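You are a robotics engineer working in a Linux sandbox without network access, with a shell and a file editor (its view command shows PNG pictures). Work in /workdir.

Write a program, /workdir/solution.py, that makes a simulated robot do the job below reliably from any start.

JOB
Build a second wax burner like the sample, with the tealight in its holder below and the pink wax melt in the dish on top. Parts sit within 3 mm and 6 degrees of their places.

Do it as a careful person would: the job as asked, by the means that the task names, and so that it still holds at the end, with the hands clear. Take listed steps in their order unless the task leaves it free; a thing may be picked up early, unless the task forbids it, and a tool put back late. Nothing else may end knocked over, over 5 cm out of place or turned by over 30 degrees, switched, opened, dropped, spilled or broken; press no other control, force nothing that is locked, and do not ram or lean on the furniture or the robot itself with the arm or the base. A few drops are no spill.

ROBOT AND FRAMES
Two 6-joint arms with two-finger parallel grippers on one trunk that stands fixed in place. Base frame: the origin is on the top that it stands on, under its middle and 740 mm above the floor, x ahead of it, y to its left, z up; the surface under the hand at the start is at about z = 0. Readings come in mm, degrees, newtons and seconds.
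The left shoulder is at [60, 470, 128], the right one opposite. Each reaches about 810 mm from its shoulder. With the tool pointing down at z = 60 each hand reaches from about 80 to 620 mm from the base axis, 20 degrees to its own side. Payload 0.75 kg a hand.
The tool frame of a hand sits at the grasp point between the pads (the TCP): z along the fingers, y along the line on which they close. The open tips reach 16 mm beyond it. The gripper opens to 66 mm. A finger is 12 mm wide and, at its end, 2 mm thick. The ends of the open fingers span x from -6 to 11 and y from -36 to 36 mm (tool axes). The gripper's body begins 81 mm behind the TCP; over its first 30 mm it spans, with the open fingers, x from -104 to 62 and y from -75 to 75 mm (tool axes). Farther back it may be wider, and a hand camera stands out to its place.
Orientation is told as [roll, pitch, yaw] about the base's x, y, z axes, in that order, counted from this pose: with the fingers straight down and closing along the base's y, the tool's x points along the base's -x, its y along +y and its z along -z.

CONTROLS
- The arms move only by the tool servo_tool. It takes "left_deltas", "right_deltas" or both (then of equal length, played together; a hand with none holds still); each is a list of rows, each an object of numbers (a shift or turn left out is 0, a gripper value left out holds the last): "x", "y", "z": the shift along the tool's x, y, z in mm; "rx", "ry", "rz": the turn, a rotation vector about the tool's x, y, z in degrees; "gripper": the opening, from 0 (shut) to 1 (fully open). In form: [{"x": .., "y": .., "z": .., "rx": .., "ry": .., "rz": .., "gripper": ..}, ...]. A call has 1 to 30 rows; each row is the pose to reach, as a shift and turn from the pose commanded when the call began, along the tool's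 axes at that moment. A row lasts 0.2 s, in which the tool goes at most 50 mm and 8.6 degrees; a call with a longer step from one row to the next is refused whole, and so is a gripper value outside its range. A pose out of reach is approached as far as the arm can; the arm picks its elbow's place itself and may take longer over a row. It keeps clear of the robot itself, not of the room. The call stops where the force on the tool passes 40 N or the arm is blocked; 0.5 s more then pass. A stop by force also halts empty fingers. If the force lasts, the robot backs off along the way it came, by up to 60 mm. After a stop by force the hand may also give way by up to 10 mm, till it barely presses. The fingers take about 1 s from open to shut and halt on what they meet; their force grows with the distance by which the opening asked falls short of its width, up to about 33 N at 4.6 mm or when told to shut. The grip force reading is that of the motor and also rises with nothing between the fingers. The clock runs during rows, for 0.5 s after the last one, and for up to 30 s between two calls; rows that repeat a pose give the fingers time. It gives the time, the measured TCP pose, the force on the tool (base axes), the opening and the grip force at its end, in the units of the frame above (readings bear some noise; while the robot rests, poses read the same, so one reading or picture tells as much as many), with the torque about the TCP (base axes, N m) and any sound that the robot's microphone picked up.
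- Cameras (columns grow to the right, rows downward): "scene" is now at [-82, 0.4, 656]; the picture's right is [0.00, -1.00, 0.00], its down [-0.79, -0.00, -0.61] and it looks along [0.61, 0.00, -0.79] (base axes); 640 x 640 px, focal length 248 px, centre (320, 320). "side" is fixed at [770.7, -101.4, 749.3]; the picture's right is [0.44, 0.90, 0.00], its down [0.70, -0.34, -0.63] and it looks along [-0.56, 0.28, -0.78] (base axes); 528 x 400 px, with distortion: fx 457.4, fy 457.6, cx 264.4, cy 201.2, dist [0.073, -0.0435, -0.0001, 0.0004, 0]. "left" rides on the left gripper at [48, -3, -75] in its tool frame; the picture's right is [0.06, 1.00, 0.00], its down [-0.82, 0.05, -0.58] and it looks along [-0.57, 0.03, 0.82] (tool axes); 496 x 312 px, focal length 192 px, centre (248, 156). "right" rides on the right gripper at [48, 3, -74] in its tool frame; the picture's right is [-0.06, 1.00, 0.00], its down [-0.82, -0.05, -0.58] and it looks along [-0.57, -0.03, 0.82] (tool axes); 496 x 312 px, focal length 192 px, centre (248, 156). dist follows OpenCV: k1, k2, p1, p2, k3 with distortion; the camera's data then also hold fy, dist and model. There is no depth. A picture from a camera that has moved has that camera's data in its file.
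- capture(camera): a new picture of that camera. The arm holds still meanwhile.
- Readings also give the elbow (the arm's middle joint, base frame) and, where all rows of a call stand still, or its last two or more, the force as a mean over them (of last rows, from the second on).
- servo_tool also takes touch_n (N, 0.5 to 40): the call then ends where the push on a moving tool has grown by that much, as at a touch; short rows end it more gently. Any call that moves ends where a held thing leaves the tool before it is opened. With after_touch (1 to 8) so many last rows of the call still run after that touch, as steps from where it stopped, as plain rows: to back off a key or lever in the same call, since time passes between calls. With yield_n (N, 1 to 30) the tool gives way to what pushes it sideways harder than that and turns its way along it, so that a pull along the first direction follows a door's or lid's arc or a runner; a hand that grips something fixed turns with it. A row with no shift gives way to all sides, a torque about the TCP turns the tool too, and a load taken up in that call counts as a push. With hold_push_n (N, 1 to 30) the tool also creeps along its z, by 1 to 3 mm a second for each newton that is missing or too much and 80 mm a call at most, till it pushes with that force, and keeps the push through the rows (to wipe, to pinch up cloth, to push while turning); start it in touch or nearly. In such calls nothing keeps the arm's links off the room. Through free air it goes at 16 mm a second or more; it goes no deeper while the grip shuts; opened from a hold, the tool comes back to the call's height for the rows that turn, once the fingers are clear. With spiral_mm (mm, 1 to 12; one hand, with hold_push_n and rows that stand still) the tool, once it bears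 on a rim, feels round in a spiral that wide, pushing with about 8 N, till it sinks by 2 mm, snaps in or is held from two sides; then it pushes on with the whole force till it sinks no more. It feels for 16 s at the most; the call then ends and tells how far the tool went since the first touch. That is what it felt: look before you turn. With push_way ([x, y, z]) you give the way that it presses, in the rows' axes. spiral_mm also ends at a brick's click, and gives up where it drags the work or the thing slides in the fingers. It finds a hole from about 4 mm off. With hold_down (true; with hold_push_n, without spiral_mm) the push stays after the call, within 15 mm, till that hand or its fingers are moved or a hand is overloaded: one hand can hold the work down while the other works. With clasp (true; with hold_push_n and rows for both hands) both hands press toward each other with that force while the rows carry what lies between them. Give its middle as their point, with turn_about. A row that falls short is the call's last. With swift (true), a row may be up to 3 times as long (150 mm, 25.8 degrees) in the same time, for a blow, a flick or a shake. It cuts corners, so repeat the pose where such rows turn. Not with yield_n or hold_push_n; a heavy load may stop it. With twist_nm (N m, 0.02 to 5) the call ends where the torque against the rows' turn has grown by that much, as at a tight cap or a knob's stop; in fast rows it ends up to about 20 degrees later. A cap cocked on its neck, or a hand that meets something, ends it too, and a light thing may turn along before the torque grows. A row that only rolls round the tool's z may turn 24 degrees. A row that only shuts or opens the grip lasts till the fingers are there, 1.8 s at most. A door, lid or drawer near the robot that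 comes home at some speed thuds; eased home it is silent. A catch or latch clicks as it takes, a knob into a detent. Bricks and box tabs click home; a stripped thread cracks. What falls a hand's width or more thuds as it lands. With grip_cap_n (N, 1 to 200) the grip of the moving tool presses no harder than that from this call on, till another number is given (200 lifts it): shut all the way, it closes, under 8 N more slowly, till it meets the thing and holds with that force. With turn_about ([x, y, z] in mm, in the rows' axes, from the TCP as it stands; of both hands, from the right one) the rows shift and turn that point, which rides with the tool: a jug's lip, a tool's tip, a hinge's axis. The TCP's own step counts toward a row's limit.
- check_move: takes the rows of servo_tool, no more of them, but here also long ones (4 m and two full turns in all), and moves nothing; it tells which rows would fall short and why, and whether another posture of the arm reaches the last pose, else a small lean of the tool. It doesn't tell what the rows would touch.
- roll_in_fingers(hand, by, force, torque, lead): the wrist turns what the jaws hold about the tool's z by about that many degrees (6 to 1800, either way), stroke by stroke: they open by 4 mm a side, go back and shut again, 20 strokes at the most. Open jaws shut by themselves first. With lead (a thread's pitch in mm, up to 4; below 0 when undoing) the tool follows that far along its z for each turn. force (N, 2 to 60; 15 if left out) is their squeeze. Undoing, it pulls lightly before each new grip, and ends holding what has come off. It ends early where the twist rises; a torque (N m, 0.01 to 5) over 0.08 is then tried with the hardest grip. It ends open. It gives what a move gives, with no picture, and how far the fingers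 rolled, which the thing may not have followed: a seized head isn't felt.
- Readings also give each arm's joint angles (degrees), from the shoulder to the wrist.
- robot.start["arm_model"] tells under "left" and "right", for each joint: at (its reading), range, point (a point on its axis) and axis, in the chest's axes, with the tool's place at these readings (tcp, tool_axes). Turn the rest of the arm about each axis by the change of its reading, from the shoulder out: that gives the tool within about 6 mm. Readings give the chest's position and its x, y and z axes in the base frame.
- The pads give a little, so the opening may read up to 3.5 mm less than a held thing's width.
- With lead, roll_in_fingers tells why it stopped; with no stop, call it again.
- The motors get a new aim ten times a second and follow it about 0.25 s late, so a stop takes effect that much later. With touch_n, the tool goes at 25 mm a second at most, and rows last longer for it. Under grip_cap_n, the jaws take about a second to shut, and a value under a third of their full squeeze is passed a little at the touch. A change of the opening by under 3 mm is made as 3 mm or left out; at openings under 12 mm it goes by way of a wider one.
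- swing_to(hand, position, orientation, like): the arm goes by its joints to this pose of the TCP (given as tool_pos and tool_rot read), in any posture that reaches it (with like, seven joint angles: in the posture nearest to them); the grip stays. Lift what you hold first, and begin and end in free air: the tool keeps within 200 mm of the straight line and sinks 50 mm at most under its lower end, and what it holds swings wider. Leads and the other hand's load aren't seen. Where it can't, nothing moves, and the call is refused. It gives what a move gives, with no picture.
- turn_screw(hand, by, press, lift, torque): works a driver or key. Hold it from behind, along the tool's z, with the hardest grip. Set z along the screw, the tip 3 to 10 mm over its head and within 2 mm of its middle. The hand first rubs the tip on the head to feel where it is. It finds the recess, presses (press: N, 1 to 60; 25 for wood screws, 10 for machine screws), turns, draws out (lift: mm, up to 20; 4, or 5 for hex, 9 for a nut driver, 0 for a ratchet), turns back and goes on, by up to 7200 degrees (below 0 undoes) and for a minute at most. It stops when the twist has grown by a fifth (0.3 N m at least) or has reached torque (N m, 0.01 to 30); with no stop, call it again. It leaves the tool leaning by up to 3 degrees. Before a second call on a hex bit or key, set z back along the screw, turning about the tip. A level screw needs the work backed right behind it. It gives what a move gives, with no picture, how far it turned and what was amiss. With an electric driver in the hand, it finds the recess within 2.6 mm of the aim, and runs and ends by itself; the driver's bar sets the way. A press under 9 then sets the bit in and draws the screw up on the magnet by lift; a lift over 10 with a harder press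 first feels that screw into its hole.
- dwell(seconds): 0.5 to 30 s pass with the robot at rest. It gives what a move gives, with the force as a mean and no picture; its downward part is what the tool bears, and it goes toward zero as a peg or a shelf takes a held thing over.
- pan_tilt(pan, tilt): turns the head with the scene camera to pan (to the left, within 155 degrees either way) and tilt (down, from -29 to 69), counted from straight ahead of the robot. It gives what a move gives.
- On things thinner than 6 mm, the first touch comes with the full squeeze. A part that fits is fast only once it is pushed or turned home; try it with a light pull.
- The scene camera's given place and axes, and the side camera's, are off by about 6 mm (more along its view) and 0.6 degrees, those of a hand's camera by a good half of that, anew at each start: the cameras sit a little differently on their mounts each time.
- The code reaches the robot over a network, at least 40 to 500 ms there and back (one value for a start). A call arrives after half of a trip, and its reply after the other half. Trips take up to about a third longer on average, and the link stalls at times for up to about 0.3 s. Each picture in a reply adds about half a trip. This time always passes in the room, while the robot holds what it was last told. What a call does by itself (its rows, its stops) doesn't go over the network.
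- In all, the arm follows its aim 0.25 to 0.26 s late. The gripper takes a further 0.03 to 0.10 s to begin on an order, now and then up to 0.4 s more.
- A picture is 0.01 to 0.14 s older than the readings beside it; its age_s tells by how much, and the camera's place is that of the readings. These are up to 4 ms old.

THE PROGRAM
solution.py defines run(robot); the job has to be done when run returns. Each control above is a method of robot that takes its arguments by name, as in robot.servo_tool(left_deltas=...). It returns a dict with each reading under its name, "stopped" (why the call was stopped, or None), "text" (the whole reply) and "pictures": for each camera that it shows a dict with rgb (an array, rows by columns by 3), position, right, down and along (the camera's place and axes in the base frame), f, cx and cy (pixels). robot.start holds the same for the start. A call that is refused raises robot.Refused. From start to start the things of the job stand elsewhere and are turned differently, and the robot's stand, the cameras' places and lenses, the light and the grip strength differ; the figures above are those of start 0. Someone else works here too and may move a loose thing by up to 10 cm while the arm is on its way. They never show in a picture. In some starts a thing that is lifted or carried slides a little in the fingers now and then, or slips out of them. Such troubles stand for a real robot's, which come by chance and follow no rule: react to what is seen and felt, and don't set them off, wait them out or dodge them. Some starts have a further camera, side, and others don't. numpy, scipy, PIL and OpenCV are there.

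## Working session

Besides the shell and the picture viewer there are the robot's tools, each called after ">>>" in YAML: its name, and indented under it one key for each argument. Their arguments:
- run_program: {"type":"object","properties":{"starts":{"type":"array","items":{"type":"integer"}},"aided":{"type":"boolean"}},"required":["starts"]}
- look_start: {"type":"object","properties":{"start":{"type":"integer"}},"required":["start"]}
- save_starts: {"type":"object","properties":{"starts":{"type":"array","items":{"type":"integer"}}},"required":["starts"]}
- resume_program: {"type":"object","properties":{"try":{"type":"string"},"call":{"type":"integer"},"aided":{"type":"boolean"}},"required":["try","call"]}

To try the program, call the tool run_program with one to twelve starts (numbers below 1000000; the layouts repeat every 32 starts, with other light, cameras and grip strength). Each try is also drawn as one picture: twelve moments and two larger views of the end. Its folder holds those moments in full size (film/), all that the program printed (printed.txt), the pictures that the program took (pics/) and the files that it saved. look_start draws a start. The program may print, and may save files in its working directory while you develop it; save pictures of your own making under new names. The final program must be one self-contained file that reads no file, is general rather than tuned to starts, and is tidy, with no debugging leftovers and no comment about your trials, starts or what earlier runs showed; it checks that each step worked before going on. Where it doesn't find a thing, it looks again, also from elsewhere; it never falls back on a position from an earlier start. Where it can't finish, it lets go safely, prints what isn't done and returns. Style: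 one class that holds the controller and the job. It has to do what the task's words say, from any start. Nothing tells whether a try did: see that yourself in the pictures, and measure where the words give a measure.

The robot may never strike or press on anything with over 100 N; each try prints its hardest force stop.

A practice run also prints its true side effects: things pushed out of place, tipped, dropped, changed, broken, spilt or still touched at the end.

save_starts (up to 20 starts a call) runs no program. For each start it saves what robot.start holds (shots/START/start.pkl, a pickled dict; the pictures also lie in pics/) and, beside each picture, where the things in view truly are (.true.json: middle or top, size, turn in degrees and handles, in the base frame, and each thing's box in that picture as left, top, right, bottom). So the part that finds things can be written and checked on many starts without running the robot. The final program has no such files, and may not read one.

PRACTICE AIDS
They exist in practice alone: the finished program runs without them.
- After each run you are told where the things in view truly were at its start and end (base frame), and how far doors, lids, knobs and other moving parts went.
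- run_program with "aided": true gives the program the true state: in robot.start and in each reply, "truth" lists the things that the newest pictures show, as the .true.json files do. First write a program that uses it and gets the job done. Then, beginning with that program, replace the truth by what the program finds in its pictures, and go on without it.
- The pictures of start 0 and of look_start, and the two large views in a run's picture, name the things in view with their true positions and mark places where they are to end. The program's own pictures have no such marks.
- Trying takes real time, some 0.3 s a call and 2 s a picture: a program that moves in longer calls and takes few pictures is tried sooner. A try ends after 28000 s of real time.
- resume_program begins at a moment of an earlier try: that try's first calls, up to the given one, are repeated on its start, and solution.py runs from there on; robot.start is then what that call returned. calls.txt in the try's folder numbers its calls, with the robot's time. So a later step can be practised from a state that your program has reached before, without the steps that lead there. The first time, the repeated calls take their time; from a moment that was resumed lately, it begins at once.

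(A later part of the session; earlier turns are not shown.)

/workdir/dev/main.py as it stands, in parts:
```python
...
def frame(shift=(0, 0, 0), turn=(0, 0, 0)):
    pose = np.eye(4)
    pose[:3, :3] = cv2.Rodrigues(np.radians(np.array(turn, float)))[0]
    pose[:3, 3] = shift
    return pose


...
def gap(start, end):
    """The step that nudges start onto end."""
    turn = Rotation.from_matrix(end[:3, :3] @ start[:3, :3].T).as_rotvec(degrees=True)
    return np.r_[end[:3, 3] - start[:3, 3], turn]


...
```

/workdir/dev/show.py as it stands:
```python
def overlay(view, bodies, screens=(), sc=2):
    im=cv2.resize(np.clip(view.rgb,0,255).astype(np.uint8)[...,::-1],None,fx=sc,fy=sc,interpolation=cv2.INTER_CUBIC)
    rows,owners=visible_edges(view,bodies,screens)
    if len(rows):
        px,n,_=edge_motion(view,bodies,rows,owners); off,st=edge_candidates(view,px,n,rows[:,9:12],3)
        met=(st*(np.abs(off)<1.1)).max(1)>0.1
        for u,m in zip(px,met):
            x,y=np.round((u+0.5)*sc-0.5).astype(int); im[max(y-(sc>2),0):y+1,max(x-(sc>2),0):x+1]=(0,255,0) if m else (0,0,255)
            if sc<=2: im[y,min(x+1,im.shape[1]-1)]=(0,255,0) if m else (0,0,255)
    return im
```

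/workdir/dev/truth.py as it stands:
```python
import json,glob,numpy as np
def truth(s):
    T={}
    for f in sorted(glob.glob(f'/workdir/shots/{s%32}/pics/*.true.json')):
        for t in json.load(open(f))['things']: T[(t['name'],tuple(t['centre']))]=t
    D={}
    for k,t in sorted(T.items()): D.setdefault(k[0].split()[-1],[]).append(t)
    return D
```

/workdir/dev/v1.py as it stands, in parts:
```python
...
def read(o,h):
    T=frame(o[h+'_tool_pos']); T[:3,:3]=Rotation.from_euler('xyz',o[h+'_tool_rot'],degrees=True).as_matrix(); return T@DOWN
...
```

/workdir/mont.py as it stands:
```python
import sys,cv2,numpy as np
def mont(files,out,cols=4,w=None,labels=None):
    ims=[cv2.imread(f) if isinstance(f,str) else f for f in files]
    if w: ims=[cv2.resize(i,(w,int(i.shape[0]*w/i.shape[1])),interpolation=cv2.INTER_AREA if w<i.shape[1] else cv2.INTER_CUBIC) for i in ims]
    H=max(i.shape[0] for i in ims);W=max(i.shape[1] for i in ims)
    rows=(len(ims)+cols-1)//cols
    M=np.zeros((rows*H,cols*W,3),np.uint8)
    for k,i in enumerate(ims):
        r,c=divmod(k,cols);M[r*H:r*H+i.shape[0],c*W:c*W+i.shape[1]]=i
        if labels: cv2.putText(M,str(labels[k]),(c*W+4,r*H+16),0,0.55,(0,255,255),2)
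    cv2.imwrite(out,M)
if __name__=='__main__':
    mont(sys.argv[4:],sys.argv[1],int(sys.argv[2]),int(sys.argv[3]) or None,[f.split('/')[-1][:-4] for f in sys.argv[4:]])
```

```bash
            arm.slack[index] += gain * (order[index] - arm.joints[index] - probe @ arm.slack[index])
            doubt -= np.outer(gain, probe @ doubt)

    def line(self, arm, target, stride=12, width=None, free=True):
        """Moves the tool straight to target, stride mm a row, and ends gently."""
        start = tool_at(arm)
        step = gap(start, target)
        rows = int(max(length(step[:3]) / stride, length(step[3:]) / 4)) + 1
        path = [arm.joints]
        for share in np.r_[np.arange(1, rows), rows - 0.3, rows] / rows:
            path.append(solve(arm, nudge(start, step * share), path[-1]))
            if path[-1] is None:
                raise RuntimeError(f'the {arm.name} arm does not reach')
        self.follow(arm, path[1:], width, free)

    def settle(self, arm, target, tolerance, point=PAD, tries=4):
        """Goes to target and corrects till this point of the tool is near enough."""
        for _ in range(tries):
            self.line(arm, target)
            miss = carry(tool_at(arm), point) - carry(target, point)
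            if length(miss * [1, 1, 0.5]) < tolerance:
                break

    def grip(self, arm, width, squeeze=200):
        """Sets the opening while the arm holds still."""
        self.send(arm, [arm.order] * (5 if width < 1 else 2), width, grip_cap_n=squeeze)

    def obstacles(self, without=()):
        clouds = [FURNITURE, carry(self.room, HEAD_POST)]
        clouds += [ARM_FOOT + shoulder_of(arm) * [1, 1, 0] for arm in self.arms]
        for body in [self.base, *self.sample, *self.parts]:
            if body.pose is not None and not body.held and not any(body is b for b in without):
                clouds.append(carry(body.pose, skin(body.shape.tubes)))
        return np.vstack(clouds)

    @staticmethod
    def room_round(arm, tool, cloud):
        """Least distance from the hand and its load to the cloud and the ground."""
        corners = hand_corners(tool, arm.width)
        least = hand_clearance(tool, arm.width, cloud)
        if arm.load is not None:
            form, pose = arm.load.shape, tool @ arm.load.pose
            points = carry(inverse(pose), cloud)
            sides = [length(points[:, :2]) - form.radius, -points[:, 2], points[:, 2] - form.height]
            least = min(least, np.max(sides, 0).min())
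            corners = np.vstack([corners, carry(pose, spokes(8) * form.radius)])
        return min(least, (corners[:, 2] - ground_under(corners)).min())

    @staticmethod
    def lifted(arm, joints, height):
        """The posture raised to height, drawn toward the shoulder as far as that needs."""
        tool = tool_at(arm, joints)
        if tool[2, 3] >= height:
            return joints
        inward = unit((shoulder_of(arm) - tool[:3, 3]) * [1, 1, 0])
        for pull in range(0, 160, 20):
            found = solve(arm, frame(inward * pull + UP * (height - tool[2, 3])) @ tool, joints)
            if found is not None and found[2] > 26:
                return found
        return joints

    @staticmethod
    def sweep(arm, stations):
        """Joint angles along the stations, spaced for brisk rows with soft starts and ends."""
        times = [0.0]
        for start, end in zip(stations, stations[1:]):
            poses = [chain(arm, joints)[0] for joints in np.linspace(start, end, 5)]
            steps = np.array([gap(a, b) for a, b in zip(poses, poses[1:])])
            rows = np.maximum(length(steps[:, :3]) / 22, length(steps[:, 3:]) / 4.8).sum()
            times.append(times[-1] + rows + 1e-6)
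        share = np.linspace(0, 1, int(times[-1]) + 3)[1:]
        eased = times[-1] * share ** 2 * (3 - 2 * share)
        return np.array([np.interp(eased, times, joint) for joint in np.transpose(stations)]).T

    def travel(self, arm, target, width=None):
        """Goes to target by the lowest way that keeps clear of everything."""
        for other in self.arms:
            if other is not arm and not other.parked:
                self.park(other)
        self.pass_over(arm, target, width)

    def pass_over(self, arm, target, width=None):
        goal = solve(arm, target)
        if goal is None:
            raise RuntimeError(f'the {arm.name} arm does not reach')
        cloud = self.obstacles()
        ends = [self.room_round(arm, tool, cloud) for tool in (tool_at(arm), target)]
        best = None
        for height in (0, 90, 115, 140, 165, 190, 215, 240, 270):
            path = self.sweep(arm, [arm.joints, self.lifted(arm, arm.joints, height),
                                    self.lifted(arm, goal, height), goal])
            spare = 99
            for joints in path:
                tool = tool_at(arm, joints)
                wanted = min(25, *(room - 3 + 0.15 * length((tool - end)[:2, 3])
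                                   for room, end in zip(ends, (tool_at(arm), target))))
                spare = min(spare, self.room_round(arm, tool, cloud) - wanted)
            if best is None or spare > best[0]:
                best = spare, path
            if spare >= 0:
                break
        self.follow(arm, best[1], width)

    def park(self, arm):
        """Takes a hand out to its own side, clear of the work and of the head's view."""
        shoulder = carry(inverse(self.room), shoulder_of(arm))
        self.pass_over(arm, self.room @ frame((shoulder[0] + 270, shoulder[1], 260)) @ DOWN)
        arm.parked = True

    # ------------------------------------------------------------ seeing

    def picture(self, camera):
        return self.robot.capture(camera=camera)['pictures'][camera]

    def scenery(self, arm=None):
        """The bodies whose edges are fitted, and those that only hide things."""
        known = [part for part in self.parts if part.pose is not None
                 and (not part.held or arm is not None and part is arm.load)]
        return ([*self.fixed, *self.sample[:4], self.base, *(p for p in known if p.sighted)],
                [*self.sample[4:], *(p for p in known if not p.sighted)])

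    def survey(self):
        """Finds the board with the head camera and makes its frame the working frame."""
        for arm in self.arms:
            tool = tool_at(arm)
            self.follow(arm, self.sweep(arm, [arm.joints, self.lifted(arm, arm.joints, 260)]), OPEN)
            self.park(arm)
        for pan in (None, 0, 30, -30):
            if pan is not None:
                self.robot.pan_tilt(pan=pan, tilt=55)
            picture = self.picture('scene')
            fits = []
            for board in board_guesses(make_view(picture, camera_pose(picture), np.eye(4), None)):
                view = self.head_view(picture, inverse(board))
                fits.append((view.hits, view.hits / max(view.samples, 1), board, view))
            hits, share, board, view = max(fits, key=lambda found: found[0], default=(0,) * 4)
            if hits > 200 and share > 0.5:
                self.room = inverse(board)
                for arm in self.arms:
                    arm.root = self.room @ arm.root
                for part in sorted(self.parts, key=lambda part: -part.shape.radius):
                    if part.pose is None:
                        self.search(view, part)
                return
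        raise RuntimeError('the kit board was not found')

    def head_view(self, picture, room):
        doubt = np.diag(np.square([12, 12, 10, 0.8, 0.8, 1.2]))
        view = make_view(picture, room @ camera_pose(picture), np.eye(4), doubt)
        return fit(view, *self.scenery())[0]

    def calibrate(self, arm):
        """Finds where the hand's camera sits from the outline of the fingers in its pictures."""
        read = chain(arm, arm.joints)[0]
        doubt = np.diag(np.square([3.5, 2, 4.5, 0.25, 0.25, 0.25]))
        mount = None
        for width in (30, OPEN):
            self.grip(arm, width)
            picture = self.picture(arm.name)
            if mount is None:
                mount = inverse(read) @ self.room @ camera_pose(picture)
            view, (hand,) = fit(make_view(picture, mount, np.eye(4), doubt),
                                [thing('fingers', fingers(arm.width), np.eye(4))])
            if hand.match > 0.7:
                mount, doubt = view.tool, view.doubt + np.diag([0.1, 0.1, 0.1, 0, 0, 0])
        arm.mount = mount

    def introduce(self, arm):
        """Before an arm's first task: learns its camera's place and its readings' error
        from above the base, where many edges show."""
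        outward = (self.base.pose[:3, 3] - shoulder_of(arm)) * [1, 1, 0]
        yaw = np.degrees(np.arctan2(outward[1], outward[0]))
        spot = shoulder_of(arm) * [1, 1, 0] + unit(outward) * min(length(outward), 440) + UP * 190
        self.travel(arm, frame(spot, (0, 0, yaw)) @ DOWN, OPEN)
        self.calibrate(arm)
        self.look(arm)

    def look(self, arm):
        """Takes a picture with the hand and corrects the hand's pose and the parts' by it."""
        read, jacobian = chain(arm, arm.joints)
        since = gap(chain(arm, arm.seen_at)[0], read)
        way, turn = length(since[:3]), length(since[3:])
        drift = np.r_[[0.04 + 0.002 * way + 0.006 * turn] * 6, [0.35 + 0.012 * way] * 3, [0] * 3]
        arm.error_doubt = arm.error_doubt + np.diag(drift ** 2)
        arm.seen_at = arm.joints
        mapping = error_map(read, jacobian)
        doubt = mapping @ arm.error_doubt @ mapping.T
        bodies, screens = self.scenery(arm)
        start = make_view(self.picture(arm.name), tool_at(arm), arm.mount, doubt, arm.width)
        view, fitted = fit(start, bodies, screens)
        if view.hits < 0.7 * view.samples:
            for breadth in (0.3, 2.5):
                other = fit(start, bodies, screens, breadth)
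                if other[0].hits > view.hits:
                    view, fitted = other
        if view.hits > max(25, 0.3 * view.samples):
            gain = arm.error_doubt @ mapping.T @ np.linalg.inv(doubt)
            arm.error = arm.error + gain @ (gap(read, view.tool) - mapping @ arm.error)
            arm.error_doubt = arm.error_doubt - gain @ (doubt - view.doubt) @ gain.T
        view.tool = tool_at(arm)
        for body, found in zip(bodies, fitted):
            body.match, body.seen = found.match, found.seen
            if body.spread is not None and found.seen >= 20 and found.match > 0.55:
                body.pose = found.pose
        return view

    def resting_poses(self, view, part, point):
        """Ways in which a part could lie whose top shows at point: flat, or over the board's edge."""
        form, eye = part.shape, eye_of(view)
        foot = form.tubes[0][1]

        def on_ray(height):
            return eye + (point - eye) * (height - eye[2]) / (point[2] - eye[2])

        beyond, outward = board_edge(point)
        for level, possible in ((0, beyond > foot - 12), (BOARD_TOP, beyond < 10)):
            if possible:
                yield frame(on_ray(level + form.height) - UP * form.height), ROUGH
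        if -12 < beyond < foot + 10 and view.width is not None:
            for lean in np.radians([13, 21, 29]):
                axis = UP * np.cos(lean) + outward * np.sin(lean)
                top = on_ray(foot * np.sin(lean) + form.height * axis[2])
                yield aligned(frame(top - axis * form.height), axis), ROUGH + LEANING

    def search(self, view, part):
        """Looks for a part anywhere in a view. Returns whether it was found."""
        others = [body for body in sum(self.scenery(), []) if body is not part]
        best, best_score = None, 0.5 if view.width is None else 0.62
        steady = copy(view)
        steady.doubt = np.zeros((6, 6))
        for point in blobs(view, part.shape, 5):
            for pose, spread in self.resting_poses(view, part, point):
                found = fit(steady, [thing(part.name, part.shape, pose, spread)], others)[1][0]
                if any(self.overlap(found, other) for other in others):
                    continue
                score = (0.65 * found.match * min(1, found.seen / (0.55 * len(part.shape.edges)))
                         + 0.35 * colour_share(view, found, others) - 0.03 * (spread is not ROUGH))
                if score > best_score:
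                    best, best_score = found, score
        if best is not None:
            part.pose, part.sighted = best.pose, view.width is not None
            part.spread = 2 * AT_REST if best.spread is ROUGH else LEANING
            part.match, part.seen = best.match, best.seen
        return best is not None

    @staticmethod
    def overlap(body, other):
        """Whether a body lies within the outline of another one that stands on the ground."""
        apart = length((body.pose - other.pose)[:2, 3])
        return other.shape.radius > 0 and apart < body.shape.radius + other.shape.radius - 8

    def find(self, part):
        """Looks for a missing part with the head, then with the hands from many places."""
        for arm in self.arms:
            if not arm.parked:
                self.park(arm)
        if self.search(self.head_view(self.picture('scene'), self.room), part):
            return
        raise RuntimeError(f'the {part.name} was not found')

    # ------------------------------------------------------------ planning

    @staticmethod
    def holds(part):
        """Ways to hold a part: a cost, and the tool's pose in the part's frame."""
        for lean in (0, 12, -12, 22, -22, 32):
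            tool = frame(turn=(0, -lean, 0)) @ DOWN @ frame(-PAD)
            if part.shape is RING:
                wall = frame(turn=(0, 0, 30)) @ frame((RING.radius - part.span / 2, 0, part.pad))
                for side in (90, -90):
                    yield 2 * abs(lean), wall @ frame(turn=(0, 0, side)) @ tool
            else:
                yield 0.6 * abs(lean), raised(tool, part.pad)

    @staticmethod
    def opening(part):
        return min(OPEN, part.span + 20)

    def best_turn(self, arm, part, pose, hold, width, cloud, rise):
        """The cheapest tool pose for a hold on a part at pose, over the turns that make no
        difference to the part. The hand must be able to come to it and to rise from it."""
        outward = unit((pose[:3, 3] - shoulder_of(arm)) * [1, 1, 0])
        turns = range(0, 360, 120 if part.shape is RING else 15)
        tools = [pose @ frame(turn=(0, 0, turn)) @ hold for turn in turns]
        best = np.inf, None
        for tool in sorted(tools, key=lambda tool: tool[:3, 0] @ outward):
            if 0.07 * angle_between(-tool[:3, 0] * [1, 1, 0], outward) > best[0]:
                break
            corners = hand_corners(tool, width)
            ground = (corners[:, 2] - ground_under(corners, 2)).min()
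            near = cloud[cloud[:, 2] > corners[:, 2].min() - 2]
            ways = [tool, backed(tool, 20), backed(tool, 45), raised(tool, rise)]
            room = min(hand_clearance(way, width, near) for way in ways)
            cost = 2.5 * max(14 - room, 0) + 6 * max(5 - ground, 0) + 60 * max(0.8 + tool[2, 2], 0)
            if room > 1 and ground > 1.5 and cost < best[0]:
                joints = solve(arm, tool)
                if joints is not None:
                    cost += max(strain(arm, solve(arm, way, joints)) for way in (tool, *ways[2:]))
                    if cost < best[0]:
                        best = cost, tool
        return best

    def plan(self, part, start, goal, arms):
        """The cheapest way for one arm to take a part from start to goal, or None."""
        cloud, best = self.obstacles([part, part.host]), None
        for arm, (cost, hold) in product(arms, self.holds(part)):
            tools = []
            for pose, width in ((start, self.opening(part)), (goal, part.span + 6)):
                if pose is not None and cost < (best.cost if best else np.inf):
                    extra, tool = self.best_turn(arm, part, pose, hold, width, cloud, part.depth + 20)
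                    cost += extra
                    tools.append(tool)
            if cost < (best.cost if best else np.inf):
                best = Record(cost=cost, arm=arm, tool=tools[0], hold=hold)
        return best

    def free_spots(self, part):
        """Flat places with room all round, the nearest to the base first."""
        cloud = self.obstacles([part])
        spots = ground_grid((-340, -260), (600, 540), 20.0, 0.0).reshape(-1, 3)
        spots[:, 2] = ground_under(spots)
        for spot in spots[np.argsort(length(spots - self.base.pose[:3, 3]))]:
            near = length((cloud - spot)[:, :2]) - 0.5 * np.maximum(cloud[:, 2] - 30, 0)
            margin = np.where(cloud[:, 2] > BOARD_TOP + 1, 30, 10)
            if (near - margin).min() > part.shape.radius and self.on_table(spot):
                yield frame(spot)

    def on_table(self, spot):
        """The table is known to be there between the robot and the board's far edge."""
        return np.abs(spot[1]) < BOARD_HALF[1] or spot[1] * self.room[1, 3] > 0

    def choose(self, part):
        """A plan and its waypoint: None if one arm takes the part all the way, else a spot
        where it is put down for the next hold."""
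        goal = self.seat_of(part)
        direct = self.plan(part, part.pose, goal, self.arms)
        if (direct is not None and direct.cost < 70) or part.shape is LEG:
            return direct, None
        for _, spot in zip(range(12), self.free_spots(part)):
            first = self.plan(part, part.pose, spot, self.arms)
            second = first and self.plan(part, spot, goal, self.arms)
            if second and max(first.cost, second.cost) < (direct.cost - 20 if direct else np.inf):
                return first, spot
        return direct, None

    # ------------------------------------------------------------ handling

    @staticmethod
    def seat_of(part):
        return aligned(part.host.pose, UP) @ part.seat

    @staticmethod
    def snapped(part, pose, goal):
        """The goal, turned about its axis to be nearest to pose as far as the part allows."""
        turn = gap(goal, aligned(pose, goal[:3, 2]))[3:] @ goal[:3, 2]
        if part.shape is RING:
            turn = 120 * round(turn / 120)
        return goal @ frame(turn=(0, 0, turn))

    def misfit(self, part, pose):
        """How far a pose is off the part's seat: sideways, upward and in angle."""
        miss = gap(self.snapped(part, pose, self.seat_of(part)), pose)
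        return length(miss[:2]), miss[2], length(miss[3:])

    def confirm(self, view, part):
        """Makes sure that a part is where it was thought to be, else finds it in the view."""
        if part.sighted and part.match > 0.6 and part.seen >= 20:
            return
        if not self.search(view, part):
            part.pose, part.sighted = None, False
            raise RuntimeError(f'the {part.name} is not where it was')

    def sight(self, plan, part):
        """Has a close look at a part that only the head has seen, and at its neighbours."""
        arm = plan.arm
        ways = (backed(plan.tool, distance) for distance in (100, 80, 60, 45))
        self.travel(arm, next(way for way in ways if solve(arm, way) is not None), OPEN)
        view = self.look(arm)
        self.confirm(view, part)
        for other in self.parts:
            if other.pose is not None and not other.sighted and not other.done:
                if length((other.pose - part.pose)[:3, 3]) < 130:
                    self.search(view, other)

    def pick(self, plan, part):
        """Takes a part and lifts it clear. Returns False if it has moved meanwhile."""
        arm, planned = plan.arm, part.pose

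        def aim(distance):
            turned = self.snapped(part, planned, part.pose)
            return backed(turned @ inverse(planned) @ plan.tool, distance)

        above = part.shape.height - part.pad + 14
        self.travel(arm, aim(above + 22), self.opening(part))
        for distance in (above, 0, 0):
            self.confirm(self.look(arm), part)
            if length((part.pose - planned)[:3, 3]) > 12:
                self.line(arm, backed(tool_at(arm), 30))
                return False
            if length(gap(tool_at(arm), aim(distance))[:3]) > 1.2:
                self.settle(arm, aim(distance), 1.0)
        self.grip(arm, 0, part.squeeze)
        if not -5 < arm.width - part.span < 2.5:
            self.grip(arm, self.opening(part))
            self.line(arm, aim(above + 22))
            raise RuntimeError(f'the fingers missed the {part.name}')
        tool = tool_at(arm)
        centred = gap(tool, aim(0))[:3] @ tool[:3, 1] * tool[:3, 1]
        part.pose = inverse(tool) @ frame(-centred) @ part.pose
        part.held, part.spread, part.done, arm.load = True, IN_HAND, False, part
        self.line(arm, raised(tool, part.depth + 20), 6, free=False)
        self.check_load(arm)
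        return True

    def check_load(self, arm):
        """Looks at what the hand holds, and makes sure that it is still there."""
        part = arm.load
        view = self.look(arm)
        if arm.width < part.span - 7:
            raise RuntimeError(f'the {part.name} slipped out of the fingers')
        return view

    def put(self, arm, part, spot):
        """Brings the held part to its seat (or to spot), sets it down and lets go."""
        def goal():
            return self.seat_of(part) if spot is None else spot

        def aim(height):
            turned = self.snapped(part, tool_at(arm) @ part.pose, goal())
            return raised(turned, height) @ inverse(part.pose)

        def offset():
            return (tool_at(arm) @ part.pose - goal())[:3, 3]

        depth, fall = (part.depth, part.fall) if spot is None else (2, 0)
        cloud = self.obstacles([part.host])
        _, tool = self.best_turn(arm, part, raised(goal(), fall), inverse(part.pose), part.span + 6,
                                 cloud, depth + 15 - fall)
        if tool is None:
            raise RuntimeError(f'the {part.name} cannot be brought to its place')
        self.travel(arm, raised(tool, depth + 15 - fall))
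        self.check_load(arm)
        for _ in range(4):
            self.settle(arm, aim(depth + 3), 0.6, part.pose[:3, 3])
            self.check_load(arm)
            if length(offset()[:2]) < 0.8:
                break
        self.line(arm, aim(fall if fall else -4), 4, free=False)
        self.check_load(arm)
        self.release(arm, part, self.snapped(part, tool_at(arm) @ part.pose, goal()))

    def release(self, arm, part, expected):
        """Opens the fingers, draws back and looks at how the part has come to lie."""
        self.grip(arm, min(OPEN, part.span + (4 if part.fall else 8)))
        part.pose, part.held, part.spread, arm.load = expected, False, LET_GO, None
        tool = tool_at(arm)
        self.line(arm, raised(tool, 10), 5, free=False)
        self.line(arm, backed(raised(tool, 10), part.shape.height - part.pad + 25), width=OPEN)
        self.confirm(self.look(arm), part)

    def install(self, part):
        """Moves a part till a picture shows it in its seat."""
        for _ in range(8):
            try:
                if part.pose is None:
                    self.find(part)
                plan, spot = self.choose(part)
                if plan is None:
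                    raise RuntimeError(f'no hand can take the {part.name}')
                if plan.arm.mount is None:
                    self.introduce(plan.arm)
                    plan, spot = self.choose(part)
                if not part.sighted:
                    self.sight(plan, part)
                elif self.pick(plan, part):
                    self.put(plan.arm, part, spot)
                    aside, above, askew = self.misfit(part, part.pose)
                    if aside < 2.2 and abs(above) < 2 and askew < 4:
                        part.done, part.spread = True, AT_REST
                        return
            except RuntimeError as trouble:
                print(f'{part.name}: {trouble}')
                raise
        raise RuntimeError(f'the {part.name} could not be seated')

    def run(self):
        try:
            self.survey()
            for part in self.parts:
                self.install(part)
                print(f'The {part.name} is in place.')
        except (RuntimeError, self.robot.Refused) as trouble:
            print(f'Stopped: {trouble}')
        for arm in self.arms:
            self.park(arm)
        missing = [part.name for part in self.parts if not part.done]
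        print('Not done: ' + ', '.join(missing) if missing else 'The burner is built.')


def run(robot):
    BurnerBuilder(robot).run()
E
cat > dev/harness.py <<'E'

import pickle, time, traceback, sys
np.set_printoptions(precision=1,suppress=True,linewidth=220)
def _p6(T):
    z=T[:3,2]; return f'{T[:3,3]} ax({np.degrees(np.arcsin(z[0])):.1f},{np.degrees(np.arcsin(z[1])):.1f}) yaw {np.degrees(np.arctan2(T[1,0],T[0,0])):.1f}'
class _Rob:
    def __init__(s,r): s.r=r; s.start=r.start; s.Refused=r.Refused; s.n=0; s.last=None; s.log=[]
    def __getattr__(s,k):
        def f(**a):
            o=getattr(s.r,k)(**a); s.n+=1
            if k!='capture': s.last=o
            if o.get('stopped') or 'heard' in o.get('text','') or 'sound' in o.get('text',''): print('   !!',s.n,o.get('stopped'),o['text'][:300].replace('\n',' | '))
            s.log.append((k,a,{x:y for x,y in o.items() if x!='pictures'}))
            return o
        return f
class Dev(BurnerBuilder):
    def __init__(s,robot):
        s.dump=[]; super().__init__(_Rob(robot))
    def picture(s,c):
        s.pic=super().picture(c); return s.pic
    def look(s,arm):
        t0=tool_at(arm); before=[copy(b) for b in s.scenery(arm)[0]]
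        v=super().look(arm); B,S=s.scenery(arm)
        who=sys._getframe(1).f_code.co_name
        e=gap(chain(arm,arm.joints)[0],v.tool)
        print(f'  [{s.robot.n}] look {arm.name} {who} tool {v.tool[:3,3]} w {arm.width} corr {gap(t0,v.tool)} err {e} hits {v.hits}/{v.samples}', ' '.join(f'{b.name}:{b.match:.2f}/{b.seen}' for b in B if b.seen>15 and b.name not in('sample','board','rack')))
        c=getattr(s,'cur',None)
        if c is not None and c.pose is not None and c.host.pose is not None and not c.host.held:
            P=pose_in(v,c); print(f'        {c.name}', 'held '+_p6(DOWN@c.pose) if c.held else '', 'at',_p6(P),'seat miss',gap(s.snapped(c,P,s.seat_of(c)),P))
        im=overlay(v,B,S); cv2.putText(im,f'{s.robot.n} {who}',(4,610),0,.8,(0,255,255),2); cv2.imwrite(f'L{s.robot.n:03d}.jpg',im,[1,88])
        w=copy(v); w.rgb=s.pic['rgb']; w.tints=None; w.masked=None
        s.dump.append((s.robot.n,arm.name,who,w,t0,[(b.name,b.pose,b.spread,b.held) for b in before],[(b.name,b.pose,b.spread,b.held) for b in B]))
        return v
    def search(s,v,p):
        r=super().search(v,p); print('  search',p.name,r,_p6(p.pose) if r else '',f'{p.match:.2f}/{p.seen}'); return r
    def survey(s):
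        super().survey(); print('kit',_p6(inverse(s.room)))
    def calibrate(s,arm):
        super().calibrate(arm); print('  mount',arm.name,arm.mount[:3,3])
    def choose(s,p):
        t=time.time(); r=super().choose(p); pl=r[0]
        print(f'  plan {p.name}',pl and f'{pl.arm.name} cost {pl.cost:.0f} q {solve(pl.arm,pl.tool)} lean {angle_between(pl.hold[:3,2],-UP):.0f}','spot',None if r[1] is None else r[1][:3,3],f'{time.time()-t:.1f}s'); return r
    def install(s,p):
        s.cur=p; print('==',p.name,s.robot.n,s.robot.last['time']); return super().install(p)
    def follow(s,arm,path,*a,**k):
        try: super().follow(arm,path,*a,**k)
        finally:
            if VERBOSE: print(f'  [{s.robot.n}] {sys._getframe(1).f_code.co_name}<{sys._getframe(2).f_code.co_name} n={len(path)} miss',gap(tool_at(arm,path[-1]),tool_at(arm)),'F',np.array(s.robot.last[arm.name+'_ft_force']))
    def grip(s,arm,w,*a,**k):
        super().grip(arm,w,*a,**k); print(f'  [{s.robot.n}] grip {w} -> {arm.width} force',s.robot.last[arm.name+'_grip_force'])
VERBOSE=True
def run(robot):
    d=Dev(robot); t=time.process_time()
    try: d.run()
    except Exception: print(traceback.format_exc())
    print('calls',d.robot.n,'time',d.robot.last['time'],'cpu',round(time.process_time()-t))
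    pickle.dump((d.dump,d.robot.log,d.room),open('dump.pkl','wb'))
E
cat > build.sh <<'E'
#!/bin/bash
cd /workdir
cat src/a_shapes.py src/b_vision.py src/c_arm.py src/d_job.py > dev/main.py
if [ "$1" = final ]; then cp dev/main.py solution.py; else cat dev/main.py dev/show.py dev/harness.py $1 > solution.py; fi
python3 -m py_compile solution.py && wc -l solution.py
E
chmod +x build.sh; ./build.sh
cat > dev/v2.py <<'E'
import sys,pickle,time; sys.path[:0]=['.','dev']
exec(open('dev/main.py').read()+open('dev/show.py').read())
from mont import mont
from truth import truth
np.set_printoptions(precision=1,suppress=True,linewidth=200)
class Fake:
    Refused=KeyError
    def __init__(s,st): s.start=st
    def capture(s,camera): return s.start
    def pan_tilt(s,**k): pass
class B(BurnerBuilder):
    def follow(s,*a,**k): pass
    def park(s,a): pass
    def head_view(s,p,r):
        v=super().head_view(p,r); s.vs.append(v); return v
def make(s):
    st=pickle.load(open(f'shots/{s}/start.pkl','rb')); b=B(Fake(st)); b.vs=[]; return b
if __name__=='__main__':
  for s in range(32):
    b=make(s); t=time.time()
    try: b.survey()
    except RuntimeError as e: print(s,e,[(v.hits,v.samples) for v in b.vs[:4]]); continue
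    T=truth(s); K=inverse(b.room); bd=T['board'][0]; KT=frame((*bd['centre'][:2],0),(0,0,bd['yaw']))
    out=[]
    for p in b.parts:
        if p.name in('holder','tealight','dish','melt'):
            if p.pose is None: out.append(p.name+' NONE')
            elif p.name in T: out.append(f"{p.name} {length((carry(p.pose,(0,0,p.shape.height/2))-carry(inverse(KT),T[p.name][0]['centre']))[:2]):.0f}")
    print(s,gap(KT,K)[[0,1,5]],[(int(v.hits),v.samples) for v in b.vs],out,round(time.time()-t,1))
E
python3 dev/v2.py
```

```text
1269 solution.py
0 [2.3 3.  0.2] [(1246, 1379), (519, 1333)] ['holder 1', 'tealight 3', 'dish 2', 'melt 3'] 1.2
1 [-4.   0.6 -1. ] [(1253, 1379), (403, 1342)] ['holder 1', 'tealight 1', 'dish 1', 'melt 1'] 1.1
2 [-13.   -5.5   0. ] [(1251, 1376), (1249, 1376), (1251, 1376), (420, 1333), (424, 1329), (417, 1332)] ['holder 0', 'tealight 6', 'dish 4', 'melt 2'] 1.6
3 [-2.6 -1.8  0.1] [(1242, 1382), (397, 1358)] ['holder 1', 'tealight 1', 'dish 1', 'melt 8'] 1.0
4 [11.   7.5 -0. ] [(1281, 1375), (537, 1334)] ['holder 1', 'tealight 1', 'dish 4', 'melt 1'] 1.0
5 [-18.1 -12.7   0.4] [(1235, 1387), (510, 1351)] ['holder 0', 'tealight 3', 'dish 1', 'melt NONE'] 1.0
6 [-7.2  8.3  0.1] [(1227, 1374), (477, 1329)] ['holder 0', 'tealight 1', 'dish 1', 'melt 1'] 1.0Traceback (most recent call last):
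  File "/workdir/dev/v2.py", line 23, in <module>
    T=truth(s); K=inverse(b.room); bd=T['board'][0]; KT=frame((*bd['centre'][:2],0),(0,0,bd['yaw']))
                                      ~^^^^^^^^^
KeyError: 'board'
```

```bash
cd /workdir; python3 - <<'E'
import re
s=open('dev/v2.py').read()
s=s.replace("bd=T['board'][0]; KT=frame((*bd['centre'][:2],0),(0,0,bd['yaw']))","bd=(T.get('board') or T['base'])[0]; KT=frame((*bd['centre'][:2],0),(0,0,bd['yaw']))@frame((0,0 if 'board' in T else -38,0))")
s=s.replace("print(s,gap(KT,K)[[0,1,5]],[(int(v.hits),v.samples) for v in b.vs]","print(s,gap(KT,K)[[0,1,5]],sorted([int(v.hits) for v in b.vs])[::-1]")
open('dev/v2.py','w').write(s)
E
python3 dev/v2.py
```

```text
0 [2.3 3.  0.2] [1246, 519] ['holder 1', 'tealight 3', 'dish 2', 'melt 3'] 0.8
1 [-4.   0.6 -1. ] [1253, 403] ['holder 1', 'tealight 1', 'dish 1', 'melt 1'] 0.7
2 [-13.   -5.5   0. ] [1251, 1251, 1249, 424, 420, 417] ['holder 0', 'tealight 6', 'dish 4', 'melt 2'] 1.2
3 [-2.6 -1.8  0.1] [1242, 397] ['holder 1', 'tealight 1', 'dish 1', 'melt 8'] 0.7
4 [11.   7.5 -0. ] [1281, 537] ['holder 1', 'tealight 1', 'dish 4', 'melt 1'] 0.8
5 [-18.1 -12.7   0.4] [1235, 510] ['holder 0', 'tealight 3', 'dish 1', 'melt NONE'] 0.8
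6 [-7.2  8.3  0.1] [1227, 477] ['holder 0', 'tealight 1', 'dish 1', 'melt 1'] 0.8
7 [ 0.  -2.5 -0. ] [1230, 498] ['holder NONE', 'tealight 0', 'dish 1', 'melt 0'] 0.8
8 [-7.2  3.2 -0.1] [1254, 510] ['holder 1', 'tealight 260', 'dish 35', 'melt 2'] 0.8
9 [ 1.3  3.  -1.1] [1246, 425] ['holder 9', 'tealight 1', 'dish 2', 'melt 4'] 0.8
10 [ 21.1 -12.6   0. ] [1221, 479] ['holder 0', 'tealight 2', 'dish 0', 'melt 3'] 0.8
11 [-0.2  0.5 -0.7] [1215, 479] ['holder 1', 'tealight 2', 'dish 2', 'melt 4'] 0.8
12 [-0.9  3.  -0.7] [1243, 518] ['holder 0', 'tealight 4', 'dish 0', 'melt 2'] 0.8
13 [3.9 3.2 0.2] [1257, 545] ['holder 0', 'tealight 2', 'dish 1', 'melt 1'] 0.8
14 [-6.4  5.1 -0.3] [1232, 428] ['holder NONE', 'tealight 1', 'dish 14', 'melt 2'] 0.8
15 [-6.2  4.3  0.9] [1275, 553] ['holder 1', 'tealight 171', 'dish 1', 'melt 2'] 0.8
16 [-3.3 -8.4  0.9] [1261, 463] ['holder 2', 'tealight 3', 'dish 2', 'melt 3'] 0.8
17 [-1.7 -0.4  0.6] [1233, 455] ['holder 0', 'tealight 1', 'dish 6', 'melt 2'] 0.8
18 [-4.3  5.3 -0.3] [1270, 445] ['holder 1', 'tealight 1', 'dish 5', 'melt 2'] 0.8
19 [-6.8  5.2  0.4] [1212, 468] ['holder 3', 'tealight 2', 'dish 1', 'melt 2'] 0.8
20 [ 2.1 -3.9  0.2] [1265, 459] ['holder 9', 'tealight 13', 'dish 3', 'melt 2'] 0.8
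21 [9.  7.5 1. ] [1237, 484] ['holder 2', 'tealight 469', 'dish 368', 'melt 3'] 0.8
22 [  2.2 -16.5  -0.2] [1279, 530] ['holder 9', 'tealight 1', 'dish 1', 'melt 0'] 0.8
23 [-3.5 -6.9  0.6] [1242, 432] ['holder 1', 'tealight 1', 'dish 431', 'melt 2'] 0.8
24 [-1.4  0.8 -0.2] [1251, 602] ['holder 1', 'tealight 1', 'dish 6', 'melt 0'] 0.8
25 [-2.9 -5.7 -0.1] [1213, 441] ['holder 3', 'tealight 10', 'dish 1', 'melt 0'] 0.8
26 [ 2.5  3.7 -1.2] [1257, 514] ['holder 1', 'tealight 1', 'dish 2', 'melt 1'] 0.8
27 [3.6 8.6 0.3] [1236, 502] ['holder 2', 'tealight 2', 'dish 2', 'melt 2'] 0.8
28 [8.5 7.4 0.7] [1252, 536] ['holder 7', 'tealight 2', 'dish 2', 'melt 2'] 0.8
29 [14.  -8.5  0. ] [1243, 457] ['holder 1', 'tealight 39', 'dish 1', 'melt 3'] 0.8
30 [ 9.8  8.7 -0.5] [1270, 506] ['holder 1', 'tealight 0', 'dish 1', 'melt 1'] 0.8
31 [-17.1   5.1  -0.5] [1255, 1253, 1250, 480, 476, 470] ['holder 5', 'tealight 2', 'dish 3', 'melt 1'] 1.2
```

>>> run_program:
  starts: [0]

```text
start 0: the program ran to its end; ended at 133 s after 89 calls; force stops 0; side effects: none; picture: runs/006_start0/film.png
truly, at the start (base frame, mm): burner base middle [368.0, 184.0, 18.0], turned 86.0 degrees; brass leg middle [448.0, 291.0, 65.0], turned 86.0 degrees; brass leg middle [398.0, 294.0, 65.0], turned 86.0 degrees; brass leg middle [348.0, 297.0, 65.0], turned 86.0 degrees; tealight holder middle [465.0, 120.0, 18.0], turned 86.0 degrees; white tealight middle [377.0, -91.0, 21.0], turned 53.0 degrees; burner ring middle [363.0, 42.0, 23.0], turned 86.0 degrees; melt dish middle [251.0, -108.0, 13.0], turned -75.0 degrees; pink wax melt middle [452.0, -67.0, 18.0], turned -41.0 degrees; sample burner middle [380.0, 412.0, 70.0], turned 86.0 degrees; teal kit board middle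 [406.0, 182.0, 15.0], turned 86.0 degrees
truly, at the end (base frame, mm): burner base middle [368.0, 181.0, 18.0], turned 86.0 degrees; brass leg middle [448.0, 291.0, 65.0], turned 86.0 degrees; brass leg middle [398.0, 294.0, 65.0], turned 86.0 degrees; brass leg middle [348.0, 297.0, 65.0], turned 86.0 degrees; tealight holder middle [368.0, 180.0, 31.0], turned 87.0 degrees; white tealight middle [367.0, 182.0, 43.0], turned 68.0 degrees; burner ring middle [363.0, 42.0, 23.0], turned 86.0 degrees; melt dish middle [251.0, -108.0, 13.0], turned -75.0 degrees; pink wax melt middle [452.0, -67.0, 18.0], turned -41.0 degrees; sample burner middle [380.0, 412.0, 70.0], turned 86.0 degrees; purple t-shirt middle [334.0, -502.0, 33.0], its own corners (two of the hem, then the upper outer ends) [[361.0, -458.0, 35.0], [370.0, -481.0, 1.0], [328.0, -542.0, 1.0], [310.0, -385.0, 11.0]], the middle of its top edge [272.0, -495.0, 2.0], 18% lying open; teal kit board middle [406.0, 182.0, 15.0], turned 86.0 degrees; red tape gun middle [196.0, 729.0, 29.0], turned 100.0 degrees
0.2 -0.  -0.2] F [ 0.5 -0.2 -1.9]
  [73] line<release n=4 miss [ 1.2 -0.5 -0.2  0.2  0.1  0.6] F [ 1.3 -1.9 -1.5]
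  [74] look left release tool [ 7.3 43.6 97.7] w 65.9 corr [-0.6  0.3  0.2  0.  -0.1 -0. ] err [ 8.1 -3.   0.6  1.8  0.5  0.4] hits 484/505 base:0.96/126 holder:1.00/39 tealight:0.85/60 leg 3:0.88/25 ring:0.98/66 melt:0.96/68
        tealight  at [-0.9 37.3 32.5] ax(11.8,8.1) yaw 14.5 seat miss [-1.  -0.4  5.8 -8.2 11.9 -0. ]
  plan tealight left cost 1 q [ 41.7  11.2 111.2   4.3  42.9   4.6] lean 0 spot None 0.0s
  [75] pass_over<travel n=5 miss [ 0.6  1.1 -1.3  0.3 -0.  -0.3] F [-2.8  1.6 -0.4]
  [76] look left pick tool [10.4 45.4 96. ] w 57.9 corr [-0.9  0.9  1.1 -0.1 -0.   0.1] err [ 7.1 -2.   1.7  1.8  0.6  0.3] hits 458/486 base:0.93/135 holder:1.00/41 tealight:0.95/60 leg 2:0.68/37 leg 3:0.87/31 ring:1.00/50
        tealight  at [-3.2 36.2 32.7] ax(18.2,10.2) yaw 14.1 seat miss [ -3.2  -1.5   6.1 -10.4  18.4  -0. ]
  [77] line<settle n=3 miss [-1.6 -1.3  0.2 -0.3 -0.   0.1] F [-0.2 -1.   1.5]
  [78] line<settle n=2 miss [ 1.1 -0.1  1.7 -0.  -0.  -0. ] F [ 2.3 -3.1 -1. ]
  [79] line<settle n=2 miss [-0.3  0.4 -0.3 -0.1  0.3  0.1] F [0.  0.6 0.8]
  [80] look left pick tool [ 8.4 40.7 74. ] w 57.9 corr [-0.1 -0.6  0.4  0.1 -0.1 -0.1] err [ 7.  -2.7  1.9  1.8  0.6  0.3] hits 411/419 base:0.98/114 holder:0.97/36 tealight:0.95/60 ring:1.00/61
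        tealight  at [-3.  34.9 33.9] ax(18.3,14.7) yaw 13.1 seat miss [ -2.8  -2.6   7.4 -15.   18.6   0. ]
  [81] line<settle n=3 miss [ 1.7  0.1 -0.2  0.2  0.   0.3] F [0.4 0.1 0.8]
  [82] line<settle n=2 miss [ 0.3  0.7 -0.9  0.3 -0.   0.2] F [-1.1  1.7 -0.2]
  [83] look left pick tool [ 4.6 38.8 57.1] w 57.9 corr [ 0.8 -0.5 -0.6  0.  -0.   0. ] err [ 7.8 -3.2  1.1  1.8  0.4  0.5] hits 334/342 base:0.96/94 holder:0.92/36 tealight:1.00/60 ring:0.98/51
        tealight  at [-1.9 35.8 34.5] ax(17.3,13.4) yaw 13.5 seat miss [ -1.9  -1.8   8.  -13.6  17.5  -0. ]
  [84] line<settle n=2 miss [ 0.1  0.6 -0.8  0.3 -0.3  0.1] F [-1.3  2.7  0.1]
  [85] grip 0 -> 41.0 force 9.9
  [86] grip 58 -> 57.9 force 0.1
  [87] line<pick n=5 miss [-0.9 -0.2  0.6 -0.   0.1 -0.2] F [ 2.6 -1.9 -0.8]
tealight: the fingers missed the tealight
Stopped: the fingers missed the tealight
  [88] pass_over<park n=17 miss [-1.   2.  -0.3 -0.7  0.8  0.2] F [ 0.  -0.1 -1.8]
  [89] pass_over<park n=2 miss [ 0.4 -0.7 -1.4  0.3 -0.4 -0.2] F [-1.2  0.3 -2.3]
Not done: tealight, leg 1, leg 2, leg 3, ring, dish, melt
calls 89 time 132.6 cpu 5
```

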